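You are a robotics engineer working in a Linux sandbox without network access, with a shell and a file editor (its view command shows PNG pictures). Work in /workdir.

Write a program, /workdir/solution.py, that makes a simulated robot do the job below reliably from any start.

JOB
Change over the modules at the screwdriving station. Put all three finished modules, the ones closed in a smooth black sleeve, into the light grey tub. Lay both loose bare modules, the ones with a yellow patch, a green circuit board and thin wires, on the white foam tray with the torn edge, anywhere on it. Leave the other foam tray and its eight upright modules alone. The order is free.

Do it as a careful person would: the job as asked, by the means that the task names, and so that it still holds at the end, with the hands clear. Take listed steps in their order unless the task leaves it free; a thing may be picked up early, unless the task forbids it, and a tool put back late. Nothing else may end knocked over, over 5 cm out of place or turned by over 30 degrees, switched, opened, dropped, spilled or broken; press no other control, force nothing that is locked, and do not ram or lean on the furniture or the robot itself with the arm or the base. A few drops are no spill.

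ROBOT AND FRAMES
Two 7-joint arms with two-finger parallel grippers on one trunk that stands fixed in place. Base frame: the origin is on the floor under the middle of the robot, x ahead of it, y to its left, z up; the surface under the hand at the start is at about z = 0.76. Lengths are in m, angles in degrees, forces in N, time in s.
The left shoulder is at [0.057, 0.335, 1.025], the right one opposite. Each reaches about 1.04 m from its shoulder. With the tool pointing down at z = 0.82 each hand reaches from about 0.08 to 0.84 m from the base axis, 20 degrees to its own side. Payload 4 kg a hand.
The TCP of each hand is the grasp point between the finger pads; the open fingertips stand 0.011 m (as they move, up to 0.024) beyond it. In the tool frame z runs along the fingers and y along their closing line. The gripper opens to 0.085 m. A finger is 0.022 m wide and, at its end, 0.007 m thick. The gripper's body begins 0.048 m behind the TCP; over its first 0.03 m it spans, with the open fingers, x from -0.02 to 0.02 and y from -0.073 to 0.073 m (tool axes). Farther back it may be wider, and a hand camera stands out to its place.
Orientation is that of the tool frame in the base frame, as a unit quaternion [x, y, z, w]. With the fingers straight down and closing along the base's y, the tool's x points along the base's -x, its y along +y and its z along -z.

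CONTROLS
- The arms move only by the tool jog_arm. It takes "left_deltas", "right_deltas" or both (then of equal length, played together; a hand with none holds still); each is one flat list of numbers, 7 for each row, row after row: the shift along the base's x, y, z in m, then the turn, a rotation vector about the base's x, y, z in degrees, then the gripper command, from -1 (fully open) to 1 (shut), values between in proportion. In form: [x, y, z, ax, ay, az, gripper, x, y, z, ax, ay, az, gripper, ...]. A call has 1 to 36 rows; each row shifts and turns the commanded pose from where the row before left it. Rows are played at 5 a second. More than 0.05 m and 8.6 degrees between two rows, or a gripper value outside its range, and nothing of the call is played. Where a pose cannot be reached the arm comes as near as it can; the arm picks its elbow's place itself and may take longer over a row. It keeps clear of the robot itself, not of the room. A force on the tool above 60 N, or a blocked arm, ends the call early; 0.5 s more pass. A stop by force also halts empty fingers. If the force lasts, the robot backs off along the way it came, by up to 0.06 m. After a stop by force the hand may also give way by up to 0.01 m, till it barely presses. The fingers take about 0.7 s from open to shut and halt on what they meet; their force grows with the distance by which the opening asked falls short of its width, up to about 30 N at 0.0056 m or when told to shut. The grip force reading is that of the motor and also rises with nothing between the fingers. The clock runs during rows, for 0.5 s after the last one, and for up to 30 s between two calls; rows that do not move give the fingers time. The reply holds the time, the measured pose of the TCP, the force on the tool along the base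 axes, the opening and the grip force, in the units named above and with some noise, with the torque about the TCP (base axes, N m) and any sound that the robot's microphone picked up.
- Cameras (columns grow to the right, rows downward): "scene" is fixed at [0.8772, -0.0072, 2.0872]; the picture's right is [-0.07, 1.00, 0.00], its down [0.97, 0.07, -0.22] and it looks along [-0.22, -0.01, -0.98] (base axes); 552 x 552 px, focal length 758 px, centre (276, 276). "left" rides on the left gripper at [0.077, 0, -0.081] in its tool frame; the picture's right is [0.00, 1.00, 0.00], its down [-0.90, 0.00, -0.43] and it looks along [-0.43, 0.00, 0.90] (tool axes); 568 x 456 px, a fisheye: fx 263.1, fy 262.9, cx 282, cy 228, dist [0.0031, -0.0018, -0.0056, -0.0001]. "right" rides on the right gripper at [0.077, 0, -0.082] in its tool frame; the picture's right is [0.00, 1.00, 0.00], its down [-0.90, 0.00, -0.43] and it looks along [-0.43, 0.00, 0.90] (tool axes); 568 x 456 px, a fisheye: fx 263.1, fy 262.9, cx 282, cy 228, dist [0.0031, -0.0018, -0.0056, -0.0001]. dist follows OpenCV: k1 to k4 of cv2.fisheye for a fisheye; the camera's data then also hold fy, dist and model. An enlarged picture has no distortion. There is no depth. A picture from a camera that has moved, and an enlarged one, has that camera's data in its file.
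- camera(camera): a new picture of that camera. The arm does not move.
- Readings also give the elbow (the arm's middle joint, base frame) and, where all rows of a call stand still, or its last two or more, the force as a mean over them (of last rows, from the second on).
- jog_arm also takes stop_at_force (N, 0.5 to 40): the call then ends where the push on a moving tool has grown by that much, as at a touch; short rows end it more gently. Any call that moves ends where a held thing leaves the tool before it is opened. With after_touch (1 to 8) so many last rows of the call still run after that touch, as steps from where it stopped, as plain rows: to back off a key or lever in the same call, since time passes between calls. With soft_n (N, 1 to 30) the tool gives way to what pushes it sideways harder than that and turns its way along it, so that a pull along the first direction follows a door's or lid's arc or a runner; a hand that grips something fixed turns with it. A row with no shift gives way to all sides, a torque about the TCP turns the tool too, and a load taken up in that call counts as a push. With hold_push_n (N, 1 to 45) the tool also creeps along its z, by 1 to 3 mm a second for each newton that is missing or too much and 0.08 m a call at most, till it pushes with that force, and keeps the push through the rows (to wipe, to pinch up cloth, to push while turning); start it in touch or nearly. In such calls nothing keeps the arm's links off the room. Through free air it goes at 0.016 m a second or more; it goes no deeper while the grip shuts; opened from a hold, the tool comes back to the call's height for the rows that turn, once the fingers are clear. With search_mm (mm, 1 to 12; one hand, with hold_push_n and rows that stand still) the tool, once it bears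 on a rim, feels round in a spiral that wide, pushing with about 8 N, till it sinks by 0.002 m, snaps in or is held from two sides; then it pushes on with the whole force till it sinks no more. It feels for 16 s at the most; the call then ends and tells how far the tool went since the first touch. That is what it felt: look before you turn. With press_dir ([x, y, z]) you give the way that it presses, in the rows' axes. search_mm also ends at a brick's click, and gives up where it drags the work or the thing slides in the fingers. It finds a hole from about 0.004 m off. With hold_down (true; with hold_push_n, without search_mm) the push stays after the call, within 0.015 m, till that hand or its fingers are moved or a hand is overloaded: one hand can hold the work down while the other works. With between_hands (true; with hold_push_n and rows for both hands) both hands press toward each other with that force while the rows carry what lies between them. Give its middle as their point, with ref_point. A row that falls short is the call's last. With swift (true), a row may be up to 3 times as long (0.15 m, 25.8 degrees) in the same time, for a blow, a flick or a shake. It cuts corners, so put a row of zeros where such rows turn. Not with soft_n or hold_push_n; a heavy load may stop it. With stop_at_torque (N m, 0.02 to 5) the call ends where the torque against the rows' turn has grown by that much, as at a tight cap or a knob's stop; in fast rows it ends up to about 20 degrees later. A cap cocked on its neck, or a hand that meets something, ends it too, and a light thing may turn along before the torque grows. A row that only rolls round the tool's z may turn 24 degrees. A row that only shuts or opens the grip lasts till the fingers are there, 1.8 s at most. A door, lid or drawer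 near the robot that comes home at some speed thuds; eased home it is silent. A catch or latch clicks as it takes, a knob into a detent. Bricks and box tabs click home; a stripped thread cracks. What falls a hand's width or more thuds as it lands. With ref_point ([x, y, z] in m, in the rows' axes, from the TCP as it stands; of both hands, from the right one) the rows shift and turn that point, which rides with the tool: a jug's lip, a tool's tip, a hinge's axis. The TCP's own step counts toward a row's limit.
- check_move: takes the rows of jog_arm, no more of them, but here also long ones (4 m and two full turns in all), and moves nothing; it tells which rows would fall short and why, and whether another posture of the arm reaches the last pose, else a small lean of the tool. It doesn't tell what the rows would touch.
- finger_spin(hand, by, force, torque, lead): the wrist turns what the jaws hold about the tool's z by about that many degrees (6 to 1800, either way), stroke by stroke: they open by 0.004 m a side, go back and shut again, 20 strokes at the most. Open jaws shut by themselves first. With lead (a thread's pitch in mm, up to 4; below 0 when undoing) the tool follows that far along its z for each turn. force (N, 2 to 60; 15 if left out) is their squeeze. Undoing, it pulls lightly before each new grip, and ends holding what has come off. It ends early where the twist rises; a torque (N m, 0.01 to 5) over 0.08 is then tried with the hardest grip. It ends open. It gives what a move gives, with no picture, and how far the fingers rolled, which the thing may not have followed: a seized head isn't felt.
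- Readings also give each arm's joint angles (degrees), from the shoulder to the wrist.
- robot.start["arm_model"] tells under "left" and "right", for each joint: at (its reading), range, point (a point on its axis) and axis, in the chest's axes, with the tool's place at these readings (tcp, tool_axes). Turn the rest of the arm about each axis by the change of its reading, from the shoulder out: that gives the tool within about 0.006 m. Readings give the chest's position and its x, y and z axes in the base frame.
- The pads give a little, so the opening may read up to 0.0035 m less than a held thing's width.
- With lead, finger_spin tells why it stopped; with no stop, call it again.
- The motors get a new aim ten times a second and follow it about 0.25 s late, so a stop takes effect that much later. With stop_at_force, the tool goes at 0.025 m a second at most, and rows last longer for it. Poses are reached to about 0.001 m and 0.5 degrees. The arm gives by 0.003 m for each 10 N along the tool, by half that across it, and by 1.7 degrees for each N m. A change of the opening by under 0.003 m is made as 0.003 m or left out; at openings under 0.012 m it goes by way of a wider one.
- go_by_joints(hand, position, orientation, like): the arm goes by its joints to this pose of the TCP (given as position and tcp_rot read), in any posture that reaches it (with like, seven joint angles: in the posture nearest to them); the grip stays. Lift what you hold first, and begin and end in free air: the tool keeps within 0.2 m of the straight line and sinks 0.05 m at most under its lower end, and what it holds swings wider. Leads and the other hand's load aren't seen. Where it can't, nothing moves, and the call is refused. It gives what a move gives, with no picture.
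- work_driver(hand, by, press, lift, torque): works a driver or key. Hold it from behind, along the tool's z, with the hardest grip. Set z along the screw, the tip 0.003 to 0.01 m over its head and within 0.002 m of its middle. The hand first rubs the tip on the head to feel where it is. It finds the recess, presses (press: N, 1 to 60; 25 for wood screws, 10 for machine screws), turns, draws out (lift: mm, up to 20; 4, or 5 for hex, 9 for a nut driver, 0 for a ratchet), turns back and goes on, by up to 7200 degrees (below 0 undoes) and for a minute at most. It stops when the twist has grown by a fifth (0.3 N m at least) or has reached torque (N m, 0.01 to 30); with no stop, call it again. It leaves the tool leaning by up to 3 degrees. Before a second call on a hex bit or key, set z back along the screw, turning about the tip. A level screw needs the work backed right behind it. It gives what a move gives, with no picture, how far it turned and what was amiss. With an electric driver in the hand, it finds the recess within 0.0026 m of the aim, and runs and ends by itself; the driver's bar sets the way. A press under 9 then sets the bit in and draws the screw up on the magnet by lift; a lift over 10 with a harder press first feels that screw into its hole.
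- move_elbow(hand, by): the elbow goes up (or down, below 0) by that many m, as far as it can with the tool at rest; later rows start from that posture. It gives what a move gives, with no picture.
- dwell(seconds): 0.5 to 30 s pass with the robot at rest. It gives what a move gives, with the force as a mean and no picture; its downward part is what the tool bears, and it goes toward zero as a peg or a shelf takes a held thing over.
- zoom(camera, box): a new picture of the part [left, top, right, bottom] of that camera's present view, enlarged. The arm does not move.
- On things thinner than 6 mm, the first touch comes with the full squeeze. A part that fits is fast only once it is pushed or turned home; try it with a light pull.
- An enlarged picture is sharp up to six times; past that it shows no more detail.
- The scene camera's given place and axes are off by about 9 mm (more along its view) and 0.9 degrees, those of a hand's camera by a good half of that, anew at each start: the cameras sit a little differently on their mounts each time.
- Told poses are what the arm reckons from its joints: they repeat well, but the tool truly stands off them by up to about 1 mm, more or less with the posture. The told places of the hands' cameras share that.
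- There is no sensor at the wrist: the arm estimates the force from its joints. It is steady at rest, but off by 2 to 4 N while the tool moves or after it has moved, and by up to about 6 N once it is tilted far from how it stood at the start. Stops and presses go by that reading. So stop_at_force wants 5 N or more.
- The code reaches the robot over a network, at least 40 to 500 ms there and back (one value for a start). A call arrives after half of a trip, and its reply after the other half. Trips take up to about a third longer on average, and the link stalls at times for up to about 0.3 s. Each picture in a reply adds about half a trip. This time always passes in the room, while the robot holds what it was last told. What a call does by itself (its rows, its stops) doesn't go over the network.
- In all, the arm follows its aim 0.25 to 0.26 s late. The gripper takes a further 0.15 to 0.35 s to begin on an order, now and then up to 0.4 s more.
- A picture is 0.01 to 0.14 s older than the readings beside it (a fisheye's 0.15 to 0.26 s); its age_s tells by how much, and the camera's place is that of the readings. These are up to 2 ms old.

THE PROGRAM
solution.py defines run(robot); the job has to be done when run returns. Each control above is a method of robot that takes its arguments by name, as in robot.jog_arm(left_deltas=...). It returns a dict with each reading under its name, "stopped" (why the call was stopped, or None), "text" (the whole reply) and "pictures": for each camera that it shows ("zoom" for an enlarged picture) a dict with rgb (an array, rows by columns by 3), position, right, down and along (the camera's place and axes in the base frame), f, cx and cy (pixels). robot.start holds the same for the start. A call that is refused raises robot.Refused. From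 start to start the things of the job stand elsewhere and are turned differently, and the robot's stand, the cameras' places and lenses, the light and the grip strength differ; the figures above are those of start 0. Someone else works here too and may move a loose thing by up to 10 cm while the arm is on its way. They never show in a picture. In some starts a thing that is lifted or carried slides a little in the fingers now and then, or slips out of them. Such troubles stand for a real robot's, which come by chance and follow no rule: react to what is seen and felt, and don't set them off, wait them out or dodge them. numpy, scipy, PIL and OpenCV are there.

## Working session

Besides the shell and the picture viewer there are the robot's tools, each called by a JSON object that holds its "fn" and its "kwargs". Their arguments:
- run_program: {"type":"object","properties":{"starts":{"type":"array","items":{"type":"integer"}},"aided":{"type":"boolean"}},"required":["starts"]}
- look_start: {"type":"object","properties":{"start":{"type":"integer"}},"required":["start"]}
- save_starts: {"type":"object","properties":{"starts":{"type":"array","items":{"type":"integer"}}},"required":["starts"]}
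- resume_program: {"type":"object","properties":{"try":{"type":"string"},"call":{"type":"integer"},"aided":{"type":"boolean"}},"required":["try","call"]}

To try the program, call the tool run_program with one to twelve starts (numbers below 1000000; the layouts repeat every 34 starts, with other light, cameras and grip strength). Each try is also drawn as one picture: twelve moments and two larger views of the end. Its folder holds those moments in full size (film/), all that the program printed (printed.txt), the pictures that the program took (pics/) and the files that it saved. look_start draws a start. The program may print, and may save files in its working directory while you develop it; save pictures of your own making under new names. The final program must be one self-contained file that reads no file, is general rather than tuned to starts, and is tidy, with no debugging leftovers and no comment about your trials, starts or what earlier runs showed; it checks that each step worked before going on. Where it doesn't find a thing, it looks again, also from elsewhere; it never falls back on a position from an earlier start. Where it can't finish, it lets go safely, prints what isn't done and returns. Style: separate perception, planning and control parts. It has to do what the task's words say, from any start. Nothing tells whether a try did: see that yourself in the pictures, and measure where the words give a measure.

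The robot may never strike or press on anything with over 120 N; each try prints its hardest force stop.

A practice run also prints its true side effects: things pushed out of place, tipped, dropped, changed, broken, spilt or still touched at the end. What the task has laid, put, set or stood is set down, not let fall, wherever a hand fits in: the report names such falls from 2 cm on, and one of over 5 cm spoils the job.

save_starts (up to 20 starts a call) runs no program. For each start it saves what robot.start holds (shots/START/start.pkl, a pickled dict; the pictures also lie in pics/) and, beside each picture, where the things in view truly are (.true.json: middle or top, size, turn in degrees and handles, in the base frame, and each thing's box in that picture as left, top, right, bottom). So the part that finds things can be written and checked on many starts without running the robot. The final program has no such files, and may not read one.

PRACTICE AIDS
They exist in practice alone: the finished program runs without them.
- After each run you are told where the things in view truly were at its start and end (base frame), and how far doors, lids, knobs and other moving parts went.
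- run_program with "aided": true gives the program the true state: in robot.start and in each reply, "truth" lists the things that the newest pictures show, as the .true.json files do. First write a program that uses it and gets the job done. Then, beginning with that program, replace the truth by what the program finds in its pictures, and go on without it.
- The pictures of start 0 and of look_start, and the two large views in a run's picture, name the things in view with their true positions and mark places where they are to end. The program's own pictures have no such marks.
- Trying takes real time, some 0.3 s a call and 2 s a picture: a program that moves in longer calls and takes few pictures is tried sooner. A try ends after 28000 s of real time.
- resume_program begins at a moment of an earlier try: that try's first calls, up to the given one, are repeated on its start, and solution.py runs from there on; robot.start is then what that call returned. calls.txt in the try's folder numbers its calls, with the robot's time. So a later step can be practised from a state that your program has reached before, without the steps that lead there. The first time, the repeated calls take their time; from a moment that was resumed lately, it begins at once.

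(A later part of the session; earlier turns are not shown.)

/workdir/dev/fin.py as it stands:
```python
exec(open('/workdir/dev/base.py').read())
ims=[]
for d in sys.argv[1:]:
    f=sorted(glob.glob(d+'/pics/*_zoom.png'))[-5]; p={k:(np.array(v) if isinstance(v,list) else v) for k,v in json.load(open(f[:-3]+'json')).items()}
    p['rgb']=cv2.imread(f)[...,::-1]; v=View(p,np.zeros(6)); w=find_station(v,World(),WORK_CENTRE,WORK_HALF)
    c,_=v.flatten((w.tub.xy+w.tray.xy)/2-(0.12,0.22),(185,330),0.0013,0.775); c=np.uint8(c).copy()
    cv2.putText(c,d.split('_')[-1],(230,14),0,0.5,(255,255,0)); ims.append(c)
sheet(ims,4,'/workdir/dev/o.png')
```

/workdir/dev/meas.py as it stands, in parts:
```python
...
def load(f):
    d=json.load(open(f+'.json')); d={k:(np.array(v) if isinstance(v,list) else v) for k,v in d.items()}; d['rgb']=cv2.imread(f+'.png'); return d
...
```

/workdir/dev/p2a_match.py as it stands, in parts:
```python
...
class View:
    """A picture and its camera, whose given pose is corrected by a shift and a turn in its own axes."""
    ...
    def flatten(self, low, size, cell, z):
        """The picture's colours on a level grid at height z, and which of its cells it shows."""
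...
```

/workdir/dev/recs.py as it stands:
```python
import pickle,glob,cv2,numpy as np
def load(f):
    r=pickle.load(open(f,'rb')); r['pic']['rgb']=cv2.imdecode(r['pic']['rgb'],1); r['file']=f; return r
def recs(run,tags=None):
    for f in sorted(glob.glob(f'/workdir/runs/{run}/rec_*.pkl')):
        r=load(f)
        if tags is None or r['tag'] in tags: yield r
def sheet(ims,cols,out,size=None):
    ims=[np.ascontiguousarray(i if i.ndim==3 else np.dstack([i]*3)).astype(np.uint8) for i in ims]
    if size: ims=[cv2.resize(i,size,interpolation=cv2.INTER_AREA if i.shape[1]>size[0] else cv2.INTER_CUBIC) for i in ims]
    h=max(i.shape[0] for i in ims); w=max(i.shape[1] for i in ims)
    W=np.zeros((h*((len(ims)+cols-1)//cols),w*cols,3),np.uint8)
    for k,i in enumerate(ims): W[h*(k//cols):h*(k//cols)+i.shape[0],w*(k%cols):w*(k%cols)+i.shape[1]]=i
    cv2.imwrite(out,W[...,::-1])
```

View /workdir/dev/o.png

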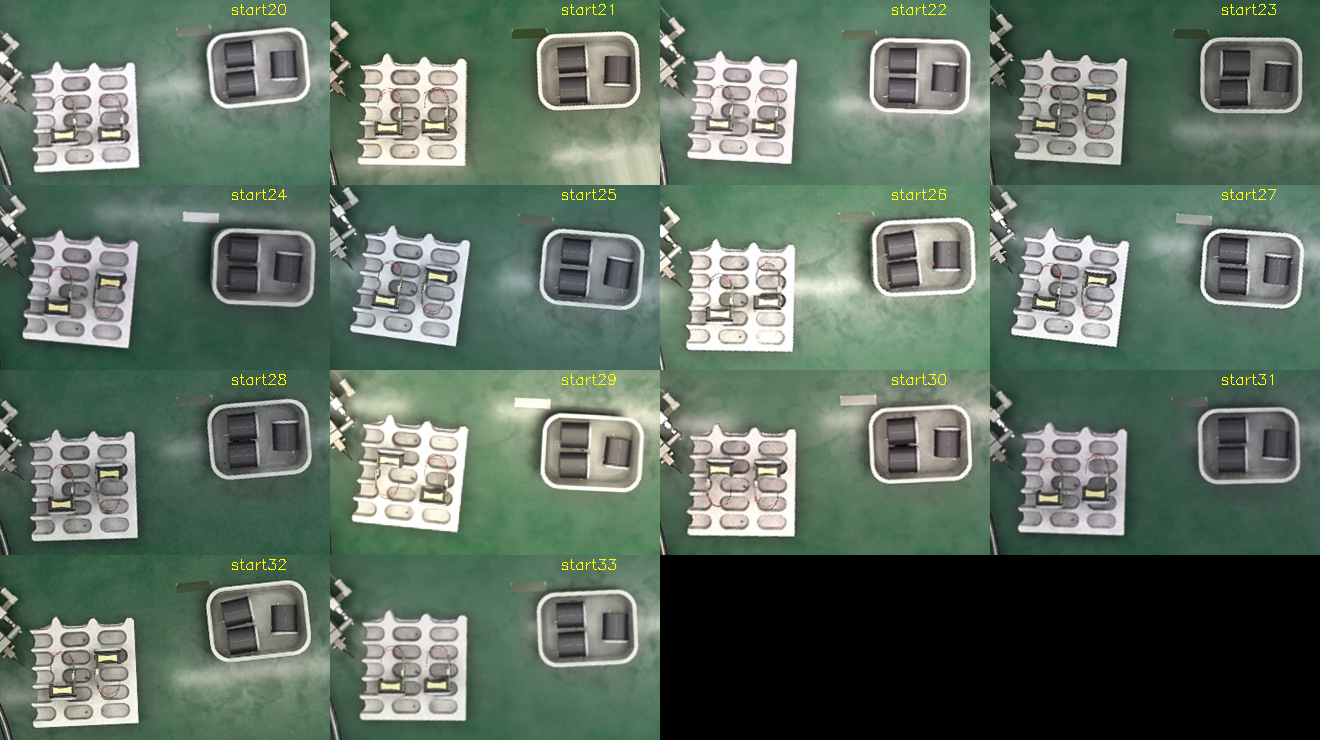

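{"fn": "run_program", "kwargs": {"starts": [1011,20417,77731,150026,283905,412348,555559,690112,803777,999331]}}

```text
start 1011: the program ran to its end; ended at 336 s after 123 calls; force stops 0; side effects: none; picture: runs/033_start1011/film.png
truly, at the start (base frame, m): finished module middle [0.765, -0.203, 0.783], turned -94.0 degrees; pass tub middle [0.752, 0.06, 0.777], turned -94.0 degrees; finished module middle [0.832, -0.163, 0.783], turned -94.0 degrees; sleeved module middle [0.647, -0.095, 0.769], turned -50.0 degrees; electronics module middle [0.463, 0.025, 0.769], turned -93.0 degrees; torn foam tray top [0.781, -0.17, 0.774], turned -97.0 degrees; electronics module middle [0.526, -0.026, 0.769], turned 54.0 degrees; screwdriver trigger middle [0.572, -0.38, 0.803], turned to -0.0 degrees (shut 0.0, open 3.0); screwdriver direction switch middle [0.52, -0.413, 0.8], slid to -0.004 (shut -0.004, open 0.004); clear screw tube middle [0.633, -0.38, 0.823]; auto-feed screwdriver middle [0.616, -0.332, 0.782], turned -144.0 degrees; separator door middle [0.749, -0.369, 0.974], turned to 0.0 degrees (shut 0.0, open 110.0); vibration dial middle [0.737, -0.435, 1.068], turned to -0.0 degrees (shut -110.0, open 110.0); tape strip middle [0.691, -0.009, 0.76], turned -94.0 degrees
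truly, at the end (base frame, m): finished module middle [0.732, 0.039, 0.773], turned -94.0 degrees; pass tub middle [0.752, 0.06, 0.777], turned -94.0 degrees; finished module middle [0.771, 0.035, 0.773], turned -94.0 degrees; sleeved module middle [0.761, 0.098, 0.773], turned -8.0 degrees; electronics module middle [0.777, -0.201, 0.783], turned 173.0 degrees; torn foam tray top [0.781, -0.17, 0.774], turned -97.0 degrees; electronics module middle [0.783, -0.139, 0.781], turned -7.0 degrees; screwdriver direction switch middle [0.52, -0.413, 0.8], slid to -0.004 (shut -0.004, open 0.004); screwdriver trigger middle [0.572, -0.38, 0.803], turned to -0.0 degrees (shut 0.0, open 3.0); auto-feed screwdriver middle [0.616, -0.332, 0.782], turned -144.0 degrees; clear screw tube middle [0.633, -0.38, 0.823]; screwdriver hose bundle middle [0.641, -0.497, 0.767]; separator door middle [0.749, -0.369, 0.974], turned to 0.0 degrees (shut 0.0, open 110.0)
truly, parts that move: screwdriver trigger turns from 0 (shut) to 3 (open) degrees: -0 at the start, -0 to -0 on the way, -0 at the end; screwdriver direction switch slides from -4 (shut) to 4 (open) mm: -4 at the start, -4 to -4 on the way, -4 at the end; separator door turns from 0 (shut) to 110 (open) degrees: 0 at the start, 0 to 0 on the way, 0 at the end; vibration dial turns from -110 (shut) to 110 (open) degrees: -0 at the start, -0 to -0 on the way, -0 at the end; manual feed button slides from 0 (shut) to 2 (open) mm: -0 at the start, -0 to -0 on the way, -0 at the end; change bit button slides from 0 (shut) to 2 (open) mm: -0 at the start, -0 to -0 on the way, -0 at the end
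Done: three modules in the tub, two on the tray.

start 20417: the program ran to its end; ended at 343 s after 119 calls; force stops 0; side effects: none; picture: runs/033_start20417/film.png
truly, at the start (base frame, m): finished module middle [0.771, -0.156, 0.783], turned -93.0 degrees; pass tub middle [0.753, 0.106, 0.777], turned -93.0 degrees; finished module middle [0.837, -0.115, 0.783], turned -93.0 degrees; sleeved module middle [0.638, -0.058, 0.769], turned 31.0 degrees; electronics module middle [0.595, 0.068, 0.769], turned 160.0 degrees; torn foam tray top [0.786, -0.123, 0.774], turned -96.0 degrees; electronics module middle [0.428, 0.027, 0.769], turned 145.0 degrees; screwdriver direction switch middle [0.53, -0.371, 0.8], slid to -0.004 (shut -0.004, open 0.004); screwdriver trigger middle [0.581, -0.337, 0.803], turned to -0.0 degrees (shut 0.0, open 3.0); vibration dial middle [0.747, -0.389, 1.068], turned to -0.0 degrees (shut -110.0, open 110.0); clear screw tube middle [0.642, -0.336, 0.823]; feeder power switch middle [0.717, -0.458, 1.075], turned to 24.0 degrees (shut -24.0, open 24.0); separator door middle [0.758, -0.322, 0.974], turned to 0.0 degrees (shut 0.0, open 110.0); auto-feed screwdriver middle [0.624, -0.288, 0.782], turned -143.0 degrees; tape strip middle [0.693, 0.036, 0.76], turned -93.0 degrees; screwdriver hose bundle middle [0.652, -0.452, 0.767]
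truly, at the end (base frame, m): finished module middle [0.736, 0.084, 0.773], turned -92.0 degrees; pass tub middle [0.753, 0.106, 0.777], turned -93.0 degrees; finished module middle [0.774, 0.083, 0.773], turned -93.0 degrees; sleeved module middle [0.761, 0.145, 0.773], turned -5.0 degrees; electronics module middle [0.788, -0.092, 0.783], turned 174.0 degrees; torn foam tray top [0.785, -0.122, 0.774], turned -96.0 degrees; electronics module middle [0.781, -0.152, 0.783], turned 175.0 degrees; screwdriver direction switch middle [0.53, -0.371, 0.8], slid to -0.004 (shut -0.004, open 0.004); screwdriver trigger middle [0.581, -0.337, 0.803], turned to -0.0 degrees (shut 0.0, open 3.0); auto-feed screwdriver middle [0.624, -0.288, 0.782], turned -143.0 degrees; clear screw tube middle [0.642, -0.336, 0.823]; screwdriver hose bundle middle [0.652, -0.452, 0.767]
truly, parts that move: screwdriver direction switch slides from -4 (shut) to 4 (open) mm: -4 at the start, -4 to -4 on the way, -4 at the end; screwdriver trigger turns from 0 (shut) to 3 (open) degrees: -0 at the start, -0 to -0 on the way, -0 at the end; vibration dial turns from -110 (shut) to 110 (open) degrees: -0 at the start, -0 to -0 on the way, -0 at the end; feeder power switch turns from -24 (shut) to 24 (open) degrees: 24 at the start, 24 to 24 on the way, 24 at the end; separator door turns from 0 (shut) to 110 (open) degrees: 0 at the start, 0 to 0 on the way, 0 at the end; manual feed button slides from 0 (shut) to 2 (open) mm: -0 at the start, -0 to -0 on the way, -0 at the end; change bit button slides from 0 (shut) to 2 (open) mm: -0 at the start, -0 to -0 on the way, -0 at the end
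Done: three modules in the tub, two on the tray.

start 77731: the program ran to its end; ended at 407 s after 140 calls; force stops 0; side effects: none; picture: runs/033_start77731/film.png
truly, at the start (base frame, m): finished module middle [0.804, -0.208, 0.783], turned -92.0 degrees; pass tub middle [0.781, 0.054, 0.777], turned -92.0 degrees; finished module middle [0.87, -0.166, 0.783], turned -92.0 degrees; sleeved module middle [0.495, -0.121, 0.769], turned -97.0 degrees; electronics module middle [0.671, 0.185, 0.769], turned 45.0 degrees; torn foam tray top [0.819, -0.174, 0.774], turned -95.0 degrees; electronics module middle [0.552, -0.037, 0.769], turned 87.0 degrees; screwdriver trigger middle [0.618, -0.393, 0.803], turned to -0.0 degrees (shut 0.0, open 3.0); screwdriver direction switch middle [0.568, -0.428, 0.8], slid to -0.004 (shut -0.004, open 0.004); auto-feed screwdriver middle [0.66, -0.343, 0.782], turned -142.0 degrees; clear screw tube middle [0.679, -0.39, 0.823]; separator door middle [0.795, -0.374, 0.974], turned to 0.0 degrees (shut 0.0, open 110.0); tape strip middle [0.723, -0.017, 0.76], turned -92.0 degrees; vibration dial middle [0.785, -0.442, 1.068], turned to -0.0 degrees (shut -110.0, open 110.0); screwdriver hose bundle middle [0.692, -0.507, 0.767]; torn foam tray middle [0.813, -0.175, 0.767], turned -95.0 degrees
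truly, at the end (base frame, m): finished module middle [0.762, 0.033, 0.773], turned -92.0 degrees; pass tub middle [0.78, 0.056, 0.777], turned -93.0 degrees; finished module middle [0.801, 0.032, 0.773], turned -90.0 degrees; sleeved module middle [0.786, 0.092, 0.773], turned -6.0 degrees; electronics module middle [0.819, -0.145, 0.783], turned -5.0 degrees; torn foam tray top [0.819, -0.175, 0.774], turned -95.0 degrees; electronics module middle [0.814, -0.205, 0.783], turned -5.0 degrees; screwdriver direction switch middle [0.568, -0.428, 0.8], slid to -0.004 (shut -0.004, open 0.004); screwdriver trigger middle [0.618, -0.393, 0.803], turned to -0.0 degrees (shut 0.0, open 3.0); auto-feed screwdriver middle [0.66, -0.343, 0.782], turned -142.0 degrees; clear screw tube middle [0.679, -0.39, 0.823]
truly, parts that move: screwdriver trigger turns from 0 (shut) to 3 (open) degrees: -0 at the start, -0 to -0 on the way, -0 at the end; screwdriver direction switch slides from -4 (shut) to 4 (open) mm: -4 at the start, -4 to -4 on the way, -4 at the end; separator door turns from 0 (shut) to 110 (open) degrees: 0 at the start, 0 to 0 on the way, 0 at the end; vibration dial turns from -110 (shut) to 110 (open) degrees: -0 at the start, -0 to -0 on the way, -0 at the end; manual feed button slides from 0 (shut) to 2 (open) mm: -0 at the start, -0 to -0 on the way, -0 at the end; change bit button slides from 0 (shut) to 2 (open) mm: -0 at the start, -0 to -0 on the way, -0 at the end
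The sleeved module slipped out of the left hand; looking for it.
Done: three modules in the tub, two on the tray.

start 150026: the program ran to its end; ended at 363 s after 120 calls; force stops 0; side effects: none; picture: runs/033_start150026/film.png
truly, at the start (base frame, m): finished module middle [0.826, -0.251, 0.783], turned -94.0 degrees; pass tub middle [0.812, 0.011, 0.777], turned -94.0 degrees; finished module middle [0.893, -0.211, 0.783], turned -94.0 degrees; sleeved module middle [0.71, -0.181, 0.769], turned 125.0 degrees; electronics module middle [0.519, -0.048, 0.769], turned -168.0 degrees; torn foam tray top [0.842, -0.218, 0.774], turned -97.0 degrees; electronics module middle [0.614, -0.133, 0.769], turned -135.0 degrees; screwdriver direction switch middle [0.582, -0.462, 0.8], slid to -0.004 (shut -0.004, open 0.004); screwdriver trigger middle [0.633, -0.429, 0.803], turned to -0.0 degrees (shut 0.0, open 3.0); separator door middle [0.811, -0.417, 0.974], turned to 0.0 degrees (shut 0.0, open 110.0); clear screw tube middle [0.694, -0.429, 0.823]; auto-feed screwdriver middle [0.677, -0.381, 0.782], turned -144.0 degrees; tape strip middle [0.751, -0.058, 0.76], turned -94.0 degrees
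truly, at the end (base frame, m): finished module middle [0.792, -0.008, 0.773], turned -94.0 degrees; pass tub middle [0.812, 0.014, 0.777], turned -94.0 degrees; finished module middle [0.83, -0.01, 0.773], turned -94.0 degrees; sleeved module middle [0.812, 0.051, 0.773], turned 173.0 degrees; electronics module middle [0.838, -0.248, 0.783], turned 174.0 degrees; torn foam tray top [0.842, -0.217, 0.774], turned -97.0 degrees; electronics module middle [0.844, -0.187, 0.783], turned 174.0 degrees; screwdriver direction switch middle [0.582, -0.462, 0.8], slid to -0.004 (shut -0.004, open 0.004); screwdriver trigger middle [0.633, -0.429, 0.803], turned to -0.0 degrees (shut 0.0, open 3.0); auto-feed screwdriver middle [0.677, -0.381, 0.782], turned -144.0 degrees; clear screw tube middle [0.694, -0.429, 0.823]
truly, parts that move: screwdriver direction switch slides from -4 (shut) to 4 (open) mm: -4 at the start, -4 to -4 on the way, -4 at the end; screwdriver trigger turns from 0 (shut) to 3 (open) degrees: -0 at the start, -0 to -0 on the way, -0 at the end; separator door turns from 0 (shut) to 110 (open) degrees: 0 at the start, 0 to 0 on the way, 0 at the end; manual feed button slides from 0 (shut) to 2 (open) mm: -0 at the start, -0 to -0 on the way, -0 at the end; change bit button slides from 0 (shut) to 2 (open) mm: -0 at the start, -0 to -0 on the way, -0 at the end
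Done: three modules in the tub, two on the tray.

start 283905: the program ran to its end; ended at 337 s after 118 calls; force stops 0; side effects: none; picture: runs/033_start283905/film.png
truly, at the start (base frame, m): finished module middle [0.82, -0.284, 0.783], turned -95.0 degrees; pass tub middle [0.812, -0.022, 0.777], turned -95.0 degrees; finished module middle [0.888, -0.246, 0.783], turned -95.0 degrees; sleeved module middle [0.712, -0.172, 0.769], turned -7.0 degrees; electronics module middle [0.713, 0.128, 0.769], turned -2.0 degrees; torn foam tray top [0.837, -0.252, 0.774], turned -99.0 degrees; electronics module middle [0.719, -0.022, 0.769], turned 89.0 degrees; screwdriver direction switch middle [0.571, -0.49, 0.8], slid to -0.004 (shut -0.004, open 0.004); screwdriver trigger middle [0.623, -0.458, 0.803], turned to -0.0 degrees (shut 0.0, open 3.0); clear screw tube middle [0.684, -0.459, 0.823]; separator door middle [0.801, -0.45, 0.974], turned to 0.0 degrees (shut 0.0, open 110.0); auto-feed screwdriver middle [0.668, -0.411, 0.782], turned -145.0 degrees; counter reset button middle [0.823, -0.577, 1.062], slid to -0.0 (shut 0.0, open 0.002); screwdriver hose bundle middle [0.69, -0.576, 0.767]
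truly, at the end (base frame, m): finished module middle [0.795, -0.043, 0.773], turned -95.0 degrees; pass tub middle [0.812, -0.021, 0.777], turned -95.0 degrees; finished module middle [0.832, -0.045, 0.773], turned -94.0 degrees; sleeved module middle [0.82, 0.015, 0.773], turned -9.0 degrees; electronics module middle [0.838, -0.222, 0.783], turned -9.0 degrees; torn foam tray top [0.836, -0.252, 0.774], turned -99.0 degrees; electronics module middle [0.83, -0.282, 0.783], turned -9.0 degrees; screwdriver direction switch middle [0.571, -0.49, 0.8], slid to -0.004 (shut -0.004, open 0.004); screwdriver trigger middle [0.623, -0.458, 0.803], turned to -0.0 degrees (shut 0.0, open 3.0); auto-feed screwdriver middle [0.668, -0.411, 0.782], turned -145.0 degrees; clear screw tube middle [0.684, -0.459, 0.823]
truly, parts that move: screwdriver direction switch slides from -4 (shut) to 4 (open) mm: -4 at the start, -4 to -4 on the way, -4 at the end; screwdriver trigger turns from 0 (shut) to 3 (open) degrees: -0 at the start, -0 to -0 on the way, -0 at the end; separator door turns from 0 (shut) to 110 (open) degrees: 0 at the start, 0 to 0 on the way, 0 at the end; counter reset button slides from 0 (shut) to 2 (open) mm: -0 at the start, -0 to -0 on the way, -0 at the end; manual feed button slides from 0 (shut) to 2 (open) mm: -0 at the start, -0 to -0 on the way, -0 at the end; change bit button slides from 0 (shut) to 2 (open) mm: -0 at the start, -0 to -0 on the way, -0 at the end
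Done: three modules in the tub, two on the tray.

start 412348: the program ran to its end; ended at 358 s after 121 calls; force stops 0; side effects: none; picture: runs/033_start412348/film.png
truly, at the start (base frame, m): finished module middle [0.805, -0.075, 0.783], turned -87.0 degrees; pass tub middle [0.76, 0.184, 0.777], turned -87.0 degrees; finished module middle [0.867, -0.027, 0.783], turned -87.0 degrees; sleeved module middle [0.51, -0.038, 0.769], turned -89.0 degrees; electronics module middle [0.458, 0.196, 0.769], turned 136.0 degrees; torn foam tray top [0.817, -0.04, 0.774], turned -90.0 degrees; electronics module middle [0.668, 0.043, 0.769], turned 94.0 degrees; tape strip middle [0.708, 0.108, 0.76], turned -87.0 degrees; screwdriver direction switch middle [0.587, -0.314, 0.8], slid to -0.004 (shut -0.004, open 0.004); screwdriver trigger middle [0.634, -0.275, 0.803], turned to -0.0 degrees (shut 0.0, open 3.0); clear screw tube middle [0.695, -0.267, 0.823]; auto-feed screwdriver middle [0.673, -0.222, 0.782], turned -137.0 degrees; separator door middle [0.809, -0.242, 0.974], turned to 0.0 degrees (shut 0.0, open 110.0); vibration dial middle [0.805, -0.31, 1.068], turned to -0.0 degrees (shut -110.0, open 110.0); feeder power switch middle [0.783, -0.382, 1.075], turned to 24.0 degrees (shut -24.0, open 24.0)
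truly, at the end (base frame, m): finished module middle [0.742, 0.161, 0.773], turned -85.0 degrees; pass tub middle [0.759, 0.186, 0.777], turned -88.0 degrees; finished module middle [0.782, 0.164, 0.773], turned -87.0 degrees; sleeved module middle [0.762, 0.223, 0.773], turned 1.0 degrees; electronics module middle [0.812, -0.071, 0.783], turned -1.0 degrees; torn foam tray top [0.817, -0.04, 0.774], turned -90.0 degrees; electronics module middle [0.815, -0.009, 0.781], turned 0.0 degrees; screwdriver direction switch middle [0.587, -0.314, 0.8], slid to -0.004 (shut -0.004, open 0.004); screwdriver trigger middle [0.634, -0.275, 0.803], turned to -0.0 degrees (shut 0.0, open 3.0); auto-feed screwdriver middle [0.673, -0.222, 0.782], turned -137.0 degrees; clear screw tube middle [0.695, -0.267, 0.823]
truly, parts that move: screwdriver direction switch slides from -4 (shut) to 4 (open) mm: -4 at the start, -4 to -4 on the way, -4 at the end; screwdriver trigger turns from 0 (shut) to 3 (open) degrees: -0 at the start, -0 to -0 on the way, -0 at the end; separator door turns from 0 (shut) to 110 (open) degrees: 0 at the start, 0 to 0 on the way, 0 at the end; vibration dial turns from -110 (shut) to 110 (open) degrees: -0 at the start, -0 to -0 on the way, -0 at the end; feeder power switch turns from -24 (shut) to 24 (open) degrees: 24 at the start, 24 to 24 on the way, 24 at the end; manual feed button slides from 0 (shut) to 2 (open) mm: -0 at the start, -0 to -0 on the way, -0 at the end; change bit button slides from 0 (shut) to 2 (open) mm: -0 at the start, -0 to -0 on the way, -0 at the end
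Done: three modules in the tub, two on the tray.

start 555559: the program ran to its end; ended at 347 s after 122 calls; force stops 0; side effects: none; picture: runs/033_start555559/film.png
truly, at the start (base frame, m): finished module middle [0.81, -0.091, 0.783], turned -87.0 degrees; pass tub middle [0.766, 0.168, 0.777], turned -87.0 degrees; finished module middle [0.872, -0.043, 0.783], turned -87.0 degrees; sleeved module middle [0.68, -0.001, 0.769], turned 70.0 degrees; electronics module middle [0.571, 0.281, 0.769], turned 172.0 degrees; torn foam tray top [0.822, -0.056, 0.774], turned -90.0 degrees; electronics module middle [0.52, 0.099, 0.769], turned -130.0 degrees; screwdriver direction switch middle [0.593, -0.33, 0.8], slid to -0.004 (shut -0.004, open 0.004); screwdriver trigger middle [0.64, -0.291, 0.803], turned to -0.0 degrees (shut 0.0, open 3.0); auto-feed screwdriver middle [0.678, -0.238, 0.782], turned -137.0 degrees; clear screw tube middle [0.701, -0.283, 0.823]; tape strip middle [0.713, 0.092, 0.76], turned -87.0 degrees; separator door middle [0.815, -0.258, 0.974], turned to 0.0 degrees (shut 0.0, open 110.0); feeder power switch middle [0.788, -0.398, 1.075], turned to 24.0 degrees (shut -24.0, open 24.0)
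truly, at the end (base frame, m): finished module middle [0.748, 0.145, 0.773], turned -88.0 degrees; pass tub middle [0.764, 0.171, 0.777], turned -88.0 degrees; finished module middle [0.787, 0.149, 0.773], turned -88.0 degrees; sleeved module middle [0.762, 0.207, 0.773], turned 180.0 degrees; electronics module middle [0.823, -0.027, 0.783], turned 180.0 degrees; torn foam tray top [0.823, -0.056, 0.774], turned -90.0 degrees; electronics module middle [0.821, -0.087, 0.783], turned -180.0 degrees; screwdriver direction switch middle [0.593, -0.33, 0.8], slid to -0.004 (shut -0.004, open 0.004); screwdriver trigger middle [0.64, -0.291, 0.803], turned to -0.0 degrees (shut 0.0, open 3.0); auto-feed screwdriver middle [0.678, -0.238, 0.782], turned -137.0 degrees; clear screw tube middle [0.701, -0.283, 0.823]
truly, parts that move: screwdriver direction switch slides from -4 (shut) to 4 (open) mm: -4 at the start, -4 to -4 on the way, -4 at the end; screwdriver trigger turns from 0 (shut) to 3 (open) degrees: -0 at the start, -0 to -0 on the way, -0 at the end; separator door turns from 0 (shut) to 110 (open) degrees: 0 at the start, 0 to 0 on the way, 0 at the end; feeder power switch turns from -24 (shut) to 24 (open) degrees: 24 at the start, 24 to 24 on the way, 24 at the end; manual feed button slides from 0 (shut) to 2 (open) mm: -0 at the start, -0 to -0 on the way, -0 at the end; change bit button slides from 0 (shut) to 2 (open) mm: -0 at the start, -0 to -0 on the way, -0 at the end
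Done: three modules in the tub, two on the tray.

start 690112: the program ran to its end; ended at 365 s after 132 calls; force stops 0; side effects: none; picture: runs/033_start690112/film.png
truly, at the start (base frame, m): finished module middle [0.842, -0.184, 0.783], turned -89.0 degrees; pass tub middle [0.807, 0.076, 0.777], turned -89.0 degrees; finished module middle [0.906, -0.139, 0.783], turned -89.0 degrees; sleeved module middle [0.535, -0.102, 0.769], turned 179.0 degrees; electronics module middle [0.493, -0.033, 0.769], turned 173.0 degrees; torn foam tray top [0.855, -0.15, 0.774], turned -92.0 degrees; electronics module middle [0.616, -0.044, 0.769], turned 107.0 degrees; screwdriver direction switch middle [0.616, -0.415, 0.8], slid to -0.004 (shut -0.004, open 0.004); screwdriver trigger middle [0.665, -0.378, 0.803], turned to -0.0 degrees (shut 0.0, open 3.0); clear screw tube middle [0.726, -0.372, 0.823]; auto-feed screwdriver middle [0.705, -0.326, 0.782], turned -139.0 degrees; separator door middle [0.841, -0.351, 0.974], turned to 0.0 degrees (shut 0.0, open 110.0); tape strip middle [0.752, 0.002, 0.76], turned -90.0 degrees; feeder power switch middle [0.809, -0.49, 1.075], turned to 24.0 degrees (shut -24.0, open 24.0)
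truly, at the end (base frame, m): finished module middle [0.788, 0.054, 0.773], turned -89.0 degrees; pass tub middle [0.807, 0.077, 0.777], turned -89.0 degrees; finished module middle [0.828, 0.055, 0.773], turned -89.0 degrees; sleeved module middle [0.805, 0.115, 0.773], turned 176.0 degrees; electronics module middle [0.853, -0.181, 0.783], turned 179.0 degrees; torn foam tray top [0.856, -0.15, 0.774], turned -92.0 degrees; electronics module middle [0.855, -0.119, 0.781], turned -2.0 degrees; screwdriver direction switch middle [0.616, -0.415, 0.8], slid to -0.004 (shut -0.004, open 0.004); screwdriver trigger middle [0.665, -0.378, 0.803], turned to -0.0 degrees (shut 0.0, open 3.0); auto-feed screwdriver middle [0.705, -0.326, 0.782], turned -139.0 degrees; clear screw tube middle [0.726, -0.372, 0.823]
truly, parts that move: screwdriver direction switch slides from -4 (shut) to 4 (open) mm: -4 at the start, -4 to -4 on the way, -4 at the end; screwdriver trigger turns from 0 (shut) to 3 (open) degrees: -0 at the start, -0 to -0 on the way, -0 at the end; separator door turns from 0 (shut) to 110 (open) degrees: 0 at the start, 0 to 0 on the way, 0 at the end; feeder power switch turns from -24 (shut) to 24 (open) degrees: 24 at the start, 24 to 24 on the way, 24 at the end; manual feed button slides from 0 (shut) to 2 (open) mm: -0 at the start, -0 to -0 on the way, -0 at the end; change bit button slides from 0 (shut) to 2 (open) mm: -0 at the start, -0 to -0 on the way, -0 at the end
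The bare module slipped out of the right hand; looking for it.
Done: three modules in the tub, two on the tray.

start 803777: the program ran to its end; ended at 334 s after 124 calls; force stops 0; side effects: none; picture: runs/033_start803777/film.png
truly, at the start (base frame, m): finished module middle [0.771, -0.156, 0.783], turned -93.0 degrees; pass tub middle [0.753, 0.106, 0.777], turned -93.0 degrees; finished module middle [0.837, -0.115, 0.783], turned -93.0 degrees; sleeved module middle [0.638, -0.059, 0.769], turned 30.0 degrees; electronics module middle [0.595, 0.068, 0.769], turned 160.0 degrees; torn foam tray top [0.786, -0.123, 0.774], turned -96.0 degrees; electronics module middle [0.428, 0.027, 0.769], turned 145.0 degrees; screwdriver direction switch middle [0.53, -0.371, 0.8], slid to -0.004 (shut -0.004, open 0.004); screwdriver trigger middle [0.581, -0.338, 0.803], turned to -0.0 degrees (shut 0.0, open 3.0); clear screw tube middle [0.642, -0.336, 0.823]; separator door middle [0.758, -0.322, 0.974], turned to 0.0 degrees (shut 0.0, open 110.0); auto-feed screwdriver middle [0.624, -0.288, 0.782], turned -143.0 degrees; tape strip middle [0.693, 0.036, 0.76], turned -93.0 degrees
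truly, at the end (base frame, m): finished module middle [0.737, 0.085, 0.773], turned -92.0 degrees; pass tub middle [0.753, 0.106, 0.777], turned -93.0 degrees; finished module middle [0.775, 0.083, 0.773], turned -93.0 degrees; sleeved module middle [0.76, 0.145, 0.773], turned -5.0 degrees; electronics module middle [0.79, -0.093, 0.783], turned 175.0 degrees; torn foam tray top [0.787, -0.123, 0.774], turned -96.0 degrees; electronics module middle [0.781, -0.155, 0.783], turned 175.0 degrees; screwdriver direction switch middle [0.53, -0.371, 0.8], slid to -0.004 (shut -0.004, open 0.004); screwdriver trigger middle [0.581, -0.338, 0.803], turned to -0.0 degrees (shut 0.0, open 3.0); auto-feed screwdriver middle [0.624, -0.288, 0.782], turned -143.0 degrees; clear screw tube middle [0.642, -0.336, 0.823]; screwdriver hose bundle middle [0.652, -0.452, 0.767]
truly, parts that move: screwdriver direction switch slides from -4 (shut) to 4 (open) mm: -4 at the start, -4 to -4 on the way, -4 at the end; screwdriver trigger turns from 0 (shut) to 3 (open) degrees: -0 at the start, -0 to -0 on the way, -0 at the end; separator door turns from 0 (shut) to 110 (open) degrees: 0 at the start, 0 to 0 on the way, 0 at the end; manual feed button slides from 0 (shut) to 2 (open) mm: -0 at the start, -0 to -0 on the way, -0 at the end; change bit button slides from 0 (shut) to 2 (open) mm: -0 at the start, -0 to -0 on the way, -0 at the end
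Done: three modules in the tub, two on the tray.

start 999331: the program ran to its end; ended at 364 s after 124 calls; force stops 0; side effects: none; picture: runs/033_start999331/film.png
truly, at the start (base frame, m): finished module middle [0.844, -0.214, 0.783], turned -91.0 degrees; pass tub middle [0.819, 0.048, 0.777], turned -91.0 degrees; finished module middle [0.909, -0.171, 0.783], turned -91.0 degrees; sleeved module middle [0.644, -0.136, 0.769], turned -57.0 degrees; electronics module middle [0.646, 0.071, 0.769], turned -157.0 degrees; torn foam tray top [0.859, -0.18, 0.774], turned -95.0 degrees; electronics module middle [0.612, -0.04, 0.769], turned -96.0 degrees; screwdriver direction switch middle [0.609, -0.435, 0.8], slid to -0.004 (shut -0.004, open 0.004); screwdriver trigger middle [0.659, -0.4, 0.803], turned to -0.0 degrees (shut 0.0, open 3.0); clear screw tube middle [0.72, -0.397, 0.823]; auto-feed screwdriver middle [0.701, -0.35, 0.782], turned -141.0 degrees; separator door middle [0.836, -0.38, 0.974], turned to 0.0 degrees (shut 0.0, open 110.0); screwdriver hose bundle middle [0.733, -0.513, 0.767]; screw feeder middle [0.931, -0.495, 0.91], turned -175.0 degrees; torn foam tray middle [0.853, -0.18, 0.767], turned -95.0 degrees; tape strip middle [0.761, -0.024, 0.76], turned -92.0 degrees
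truly, at the end (base frame, m): finished module middle [0.801, 0.028, 0.773], turned -91.0 degrees; pass tub middle [0.819, 0.05, 0.777], turned -92.0 degrees; finished module middle [0.839, 0.026, 0.773], turned -92.0 degrees; sleeved module middle [0.825, 0.086, 0.773], turned -5.0 degrees; electronics module middle [0.855, -0.211, 0.783], turned 175.0 degrees; torn foam tray top [0.859, -0.18, 0.774], turned -95.0 degrees; electronics module middle [0.86, -0.15, 0.783], turned 176.0 degrees; auto-feed screwdriver middle [0.701, -0.35, 0.782], turned -141.0 degrees; clear screw tube middle [0.72, -0.397, 0.823]
truly, parts that move: screwdriver direction switch slides from -4 (shut) to 4 (open) mm: -4 at the start, -4 to -4 on the way, -4 at the end; screwdriver trigger turns from 0 (shut) to 3 (open) degrees: -0 at the start, -0 to -0 on the way, -0 at the end; separator door turns from 0 (shut) to 110 (open) degrees: 0 at the start, 0 to 0 on the way, 0 at the end; manual feed button slides from 0 (shut) to 2 (open) mm: -0 at the start, -0 to -0 on the way, -0 at the end; change bit button slides from 0 (shut) to 2 (open) mm: -0 at the start, -0 to -0 on the way, -0 at the end
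Done: three modules in the tub, two on the tray.
```

```bash
cd /workdir && python dev/fin.py runs/033_start*; cmp solution.py runs/033_start1011/solution.py && echo same; grep -c slipped runs/03[123]_start*/printed.txt | grep -v ':0'; for d in runs/03[123]_start*; do echo -n "${d##*start}:$(( ($(grep -c zoom $d/calls.txt)-6)/5 )) "; done; echo
```

```text
same
runs/031_start23/printed.txt:1
runs/033_start690112/printed.txt:1
runs/033_start77731/printed.txt:1
20:5 21:5 22:5 23:6 24:5 25:5 26:5 27:5 28:6 29:5 30:6 31:5 32:6 33:5 1011:5 150026:5 20417:5 283905:5 412348:5 555559:5 690112:6 77731:6 803777:5 999331:5 
```

View /workdir/dev/o.png

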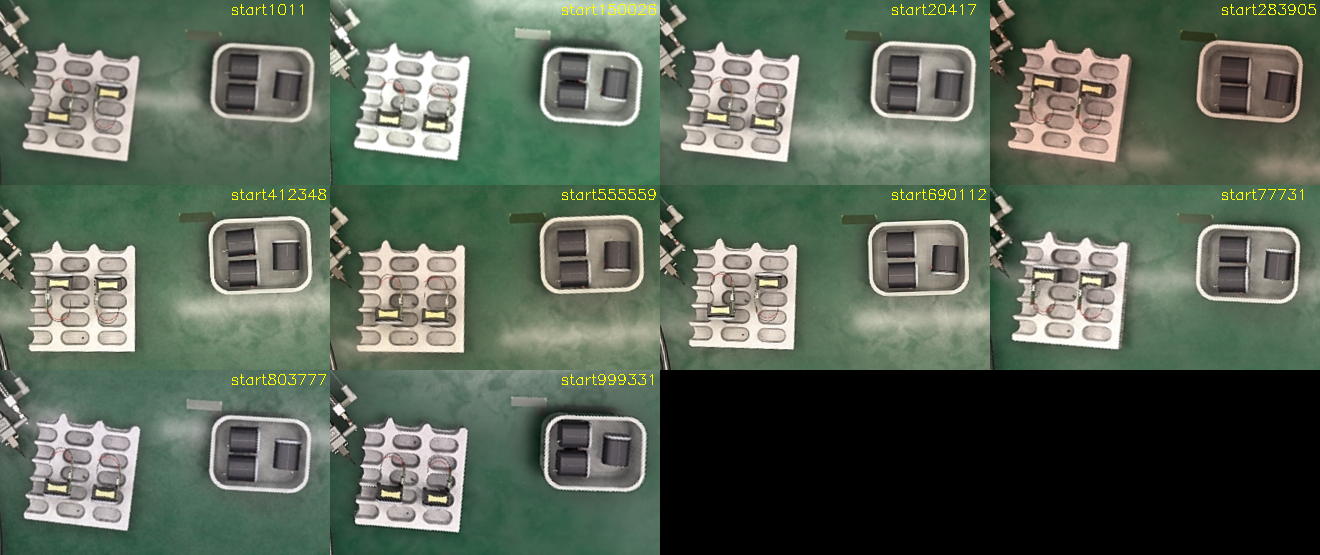

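```bash
cd /workdir && python - <<'EOF'
exec(open('/workdir/dev/base.py').read())
ims=[]
for d in ['runs/031_start28','runs/031_start30','runs/032_start32']:
    c=[l.split()[-1][0] for l in open(d+'/calls.txt') if l.split() and l.split()[0].isdigit()]; print(d,[len(x) for x in ''.join(c).split('zzzzz')])
    for f in sorted(glob.glob(d+'/pics/*_zoom.png'))[1::5]:
        p={k:(np.array(v) if isinstance(v,list) else v) for k,v in json.load(open(f[:-3]+'json')).items()}; p['rgb']=cv2.imread(f)[...,::-1]
        ims.append(View(p,np.zeros(6)).flatten(np.array([0.36,-0.15]),(260,215),0.0022,0.775)[0])
sheet(ims,7,'/workdir/dev/o.png')
EOF
```

```text
runs/031_start28 [10, 20, 15, 16, 15, 3, 17, 0]
runs/031_start30 [10, 4, 17, 15, 15, 16, 15, 0]
runs/032_start32 [10, 21, 13, 16, 10, 13, 17, 0]
```

View /workdir/dev/o.png

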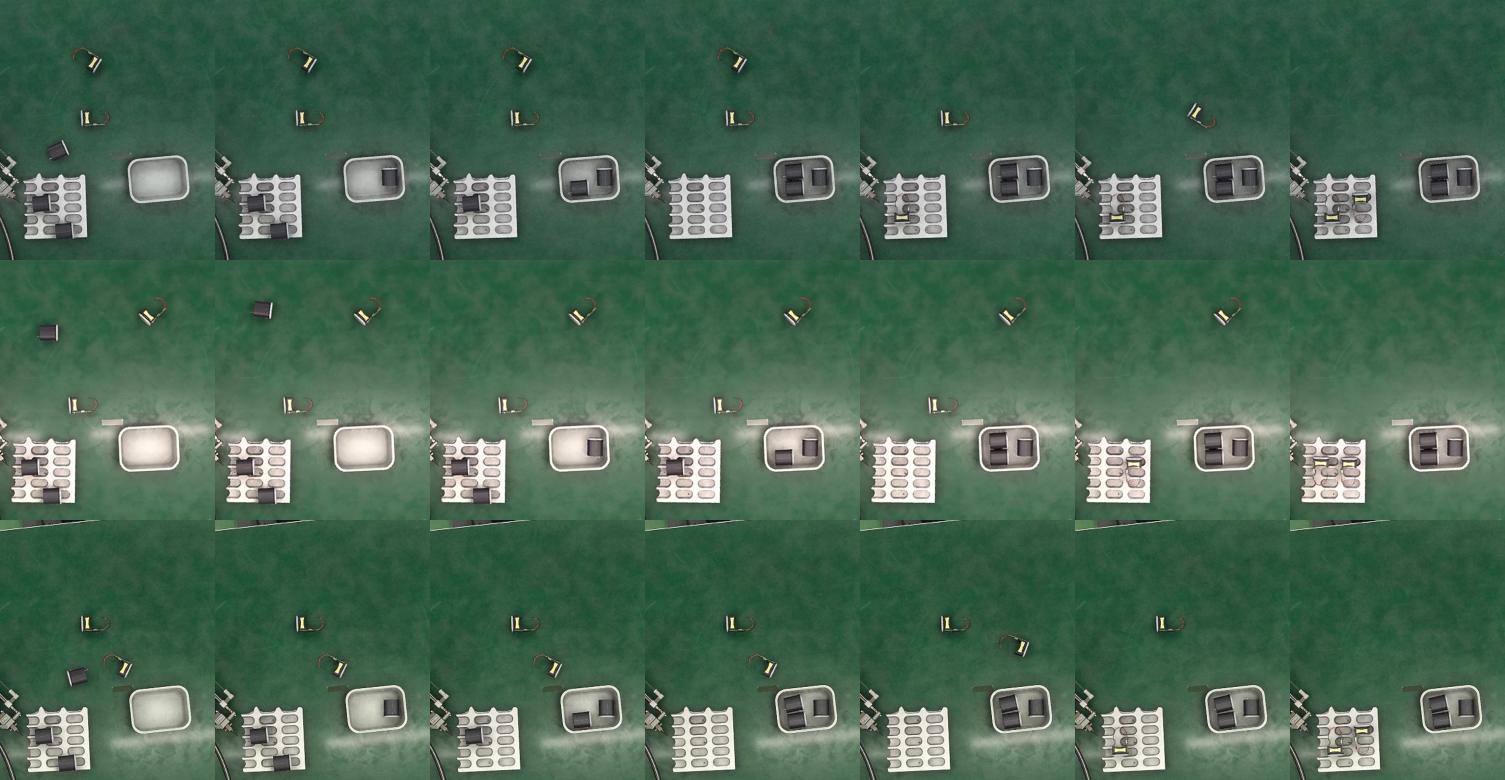

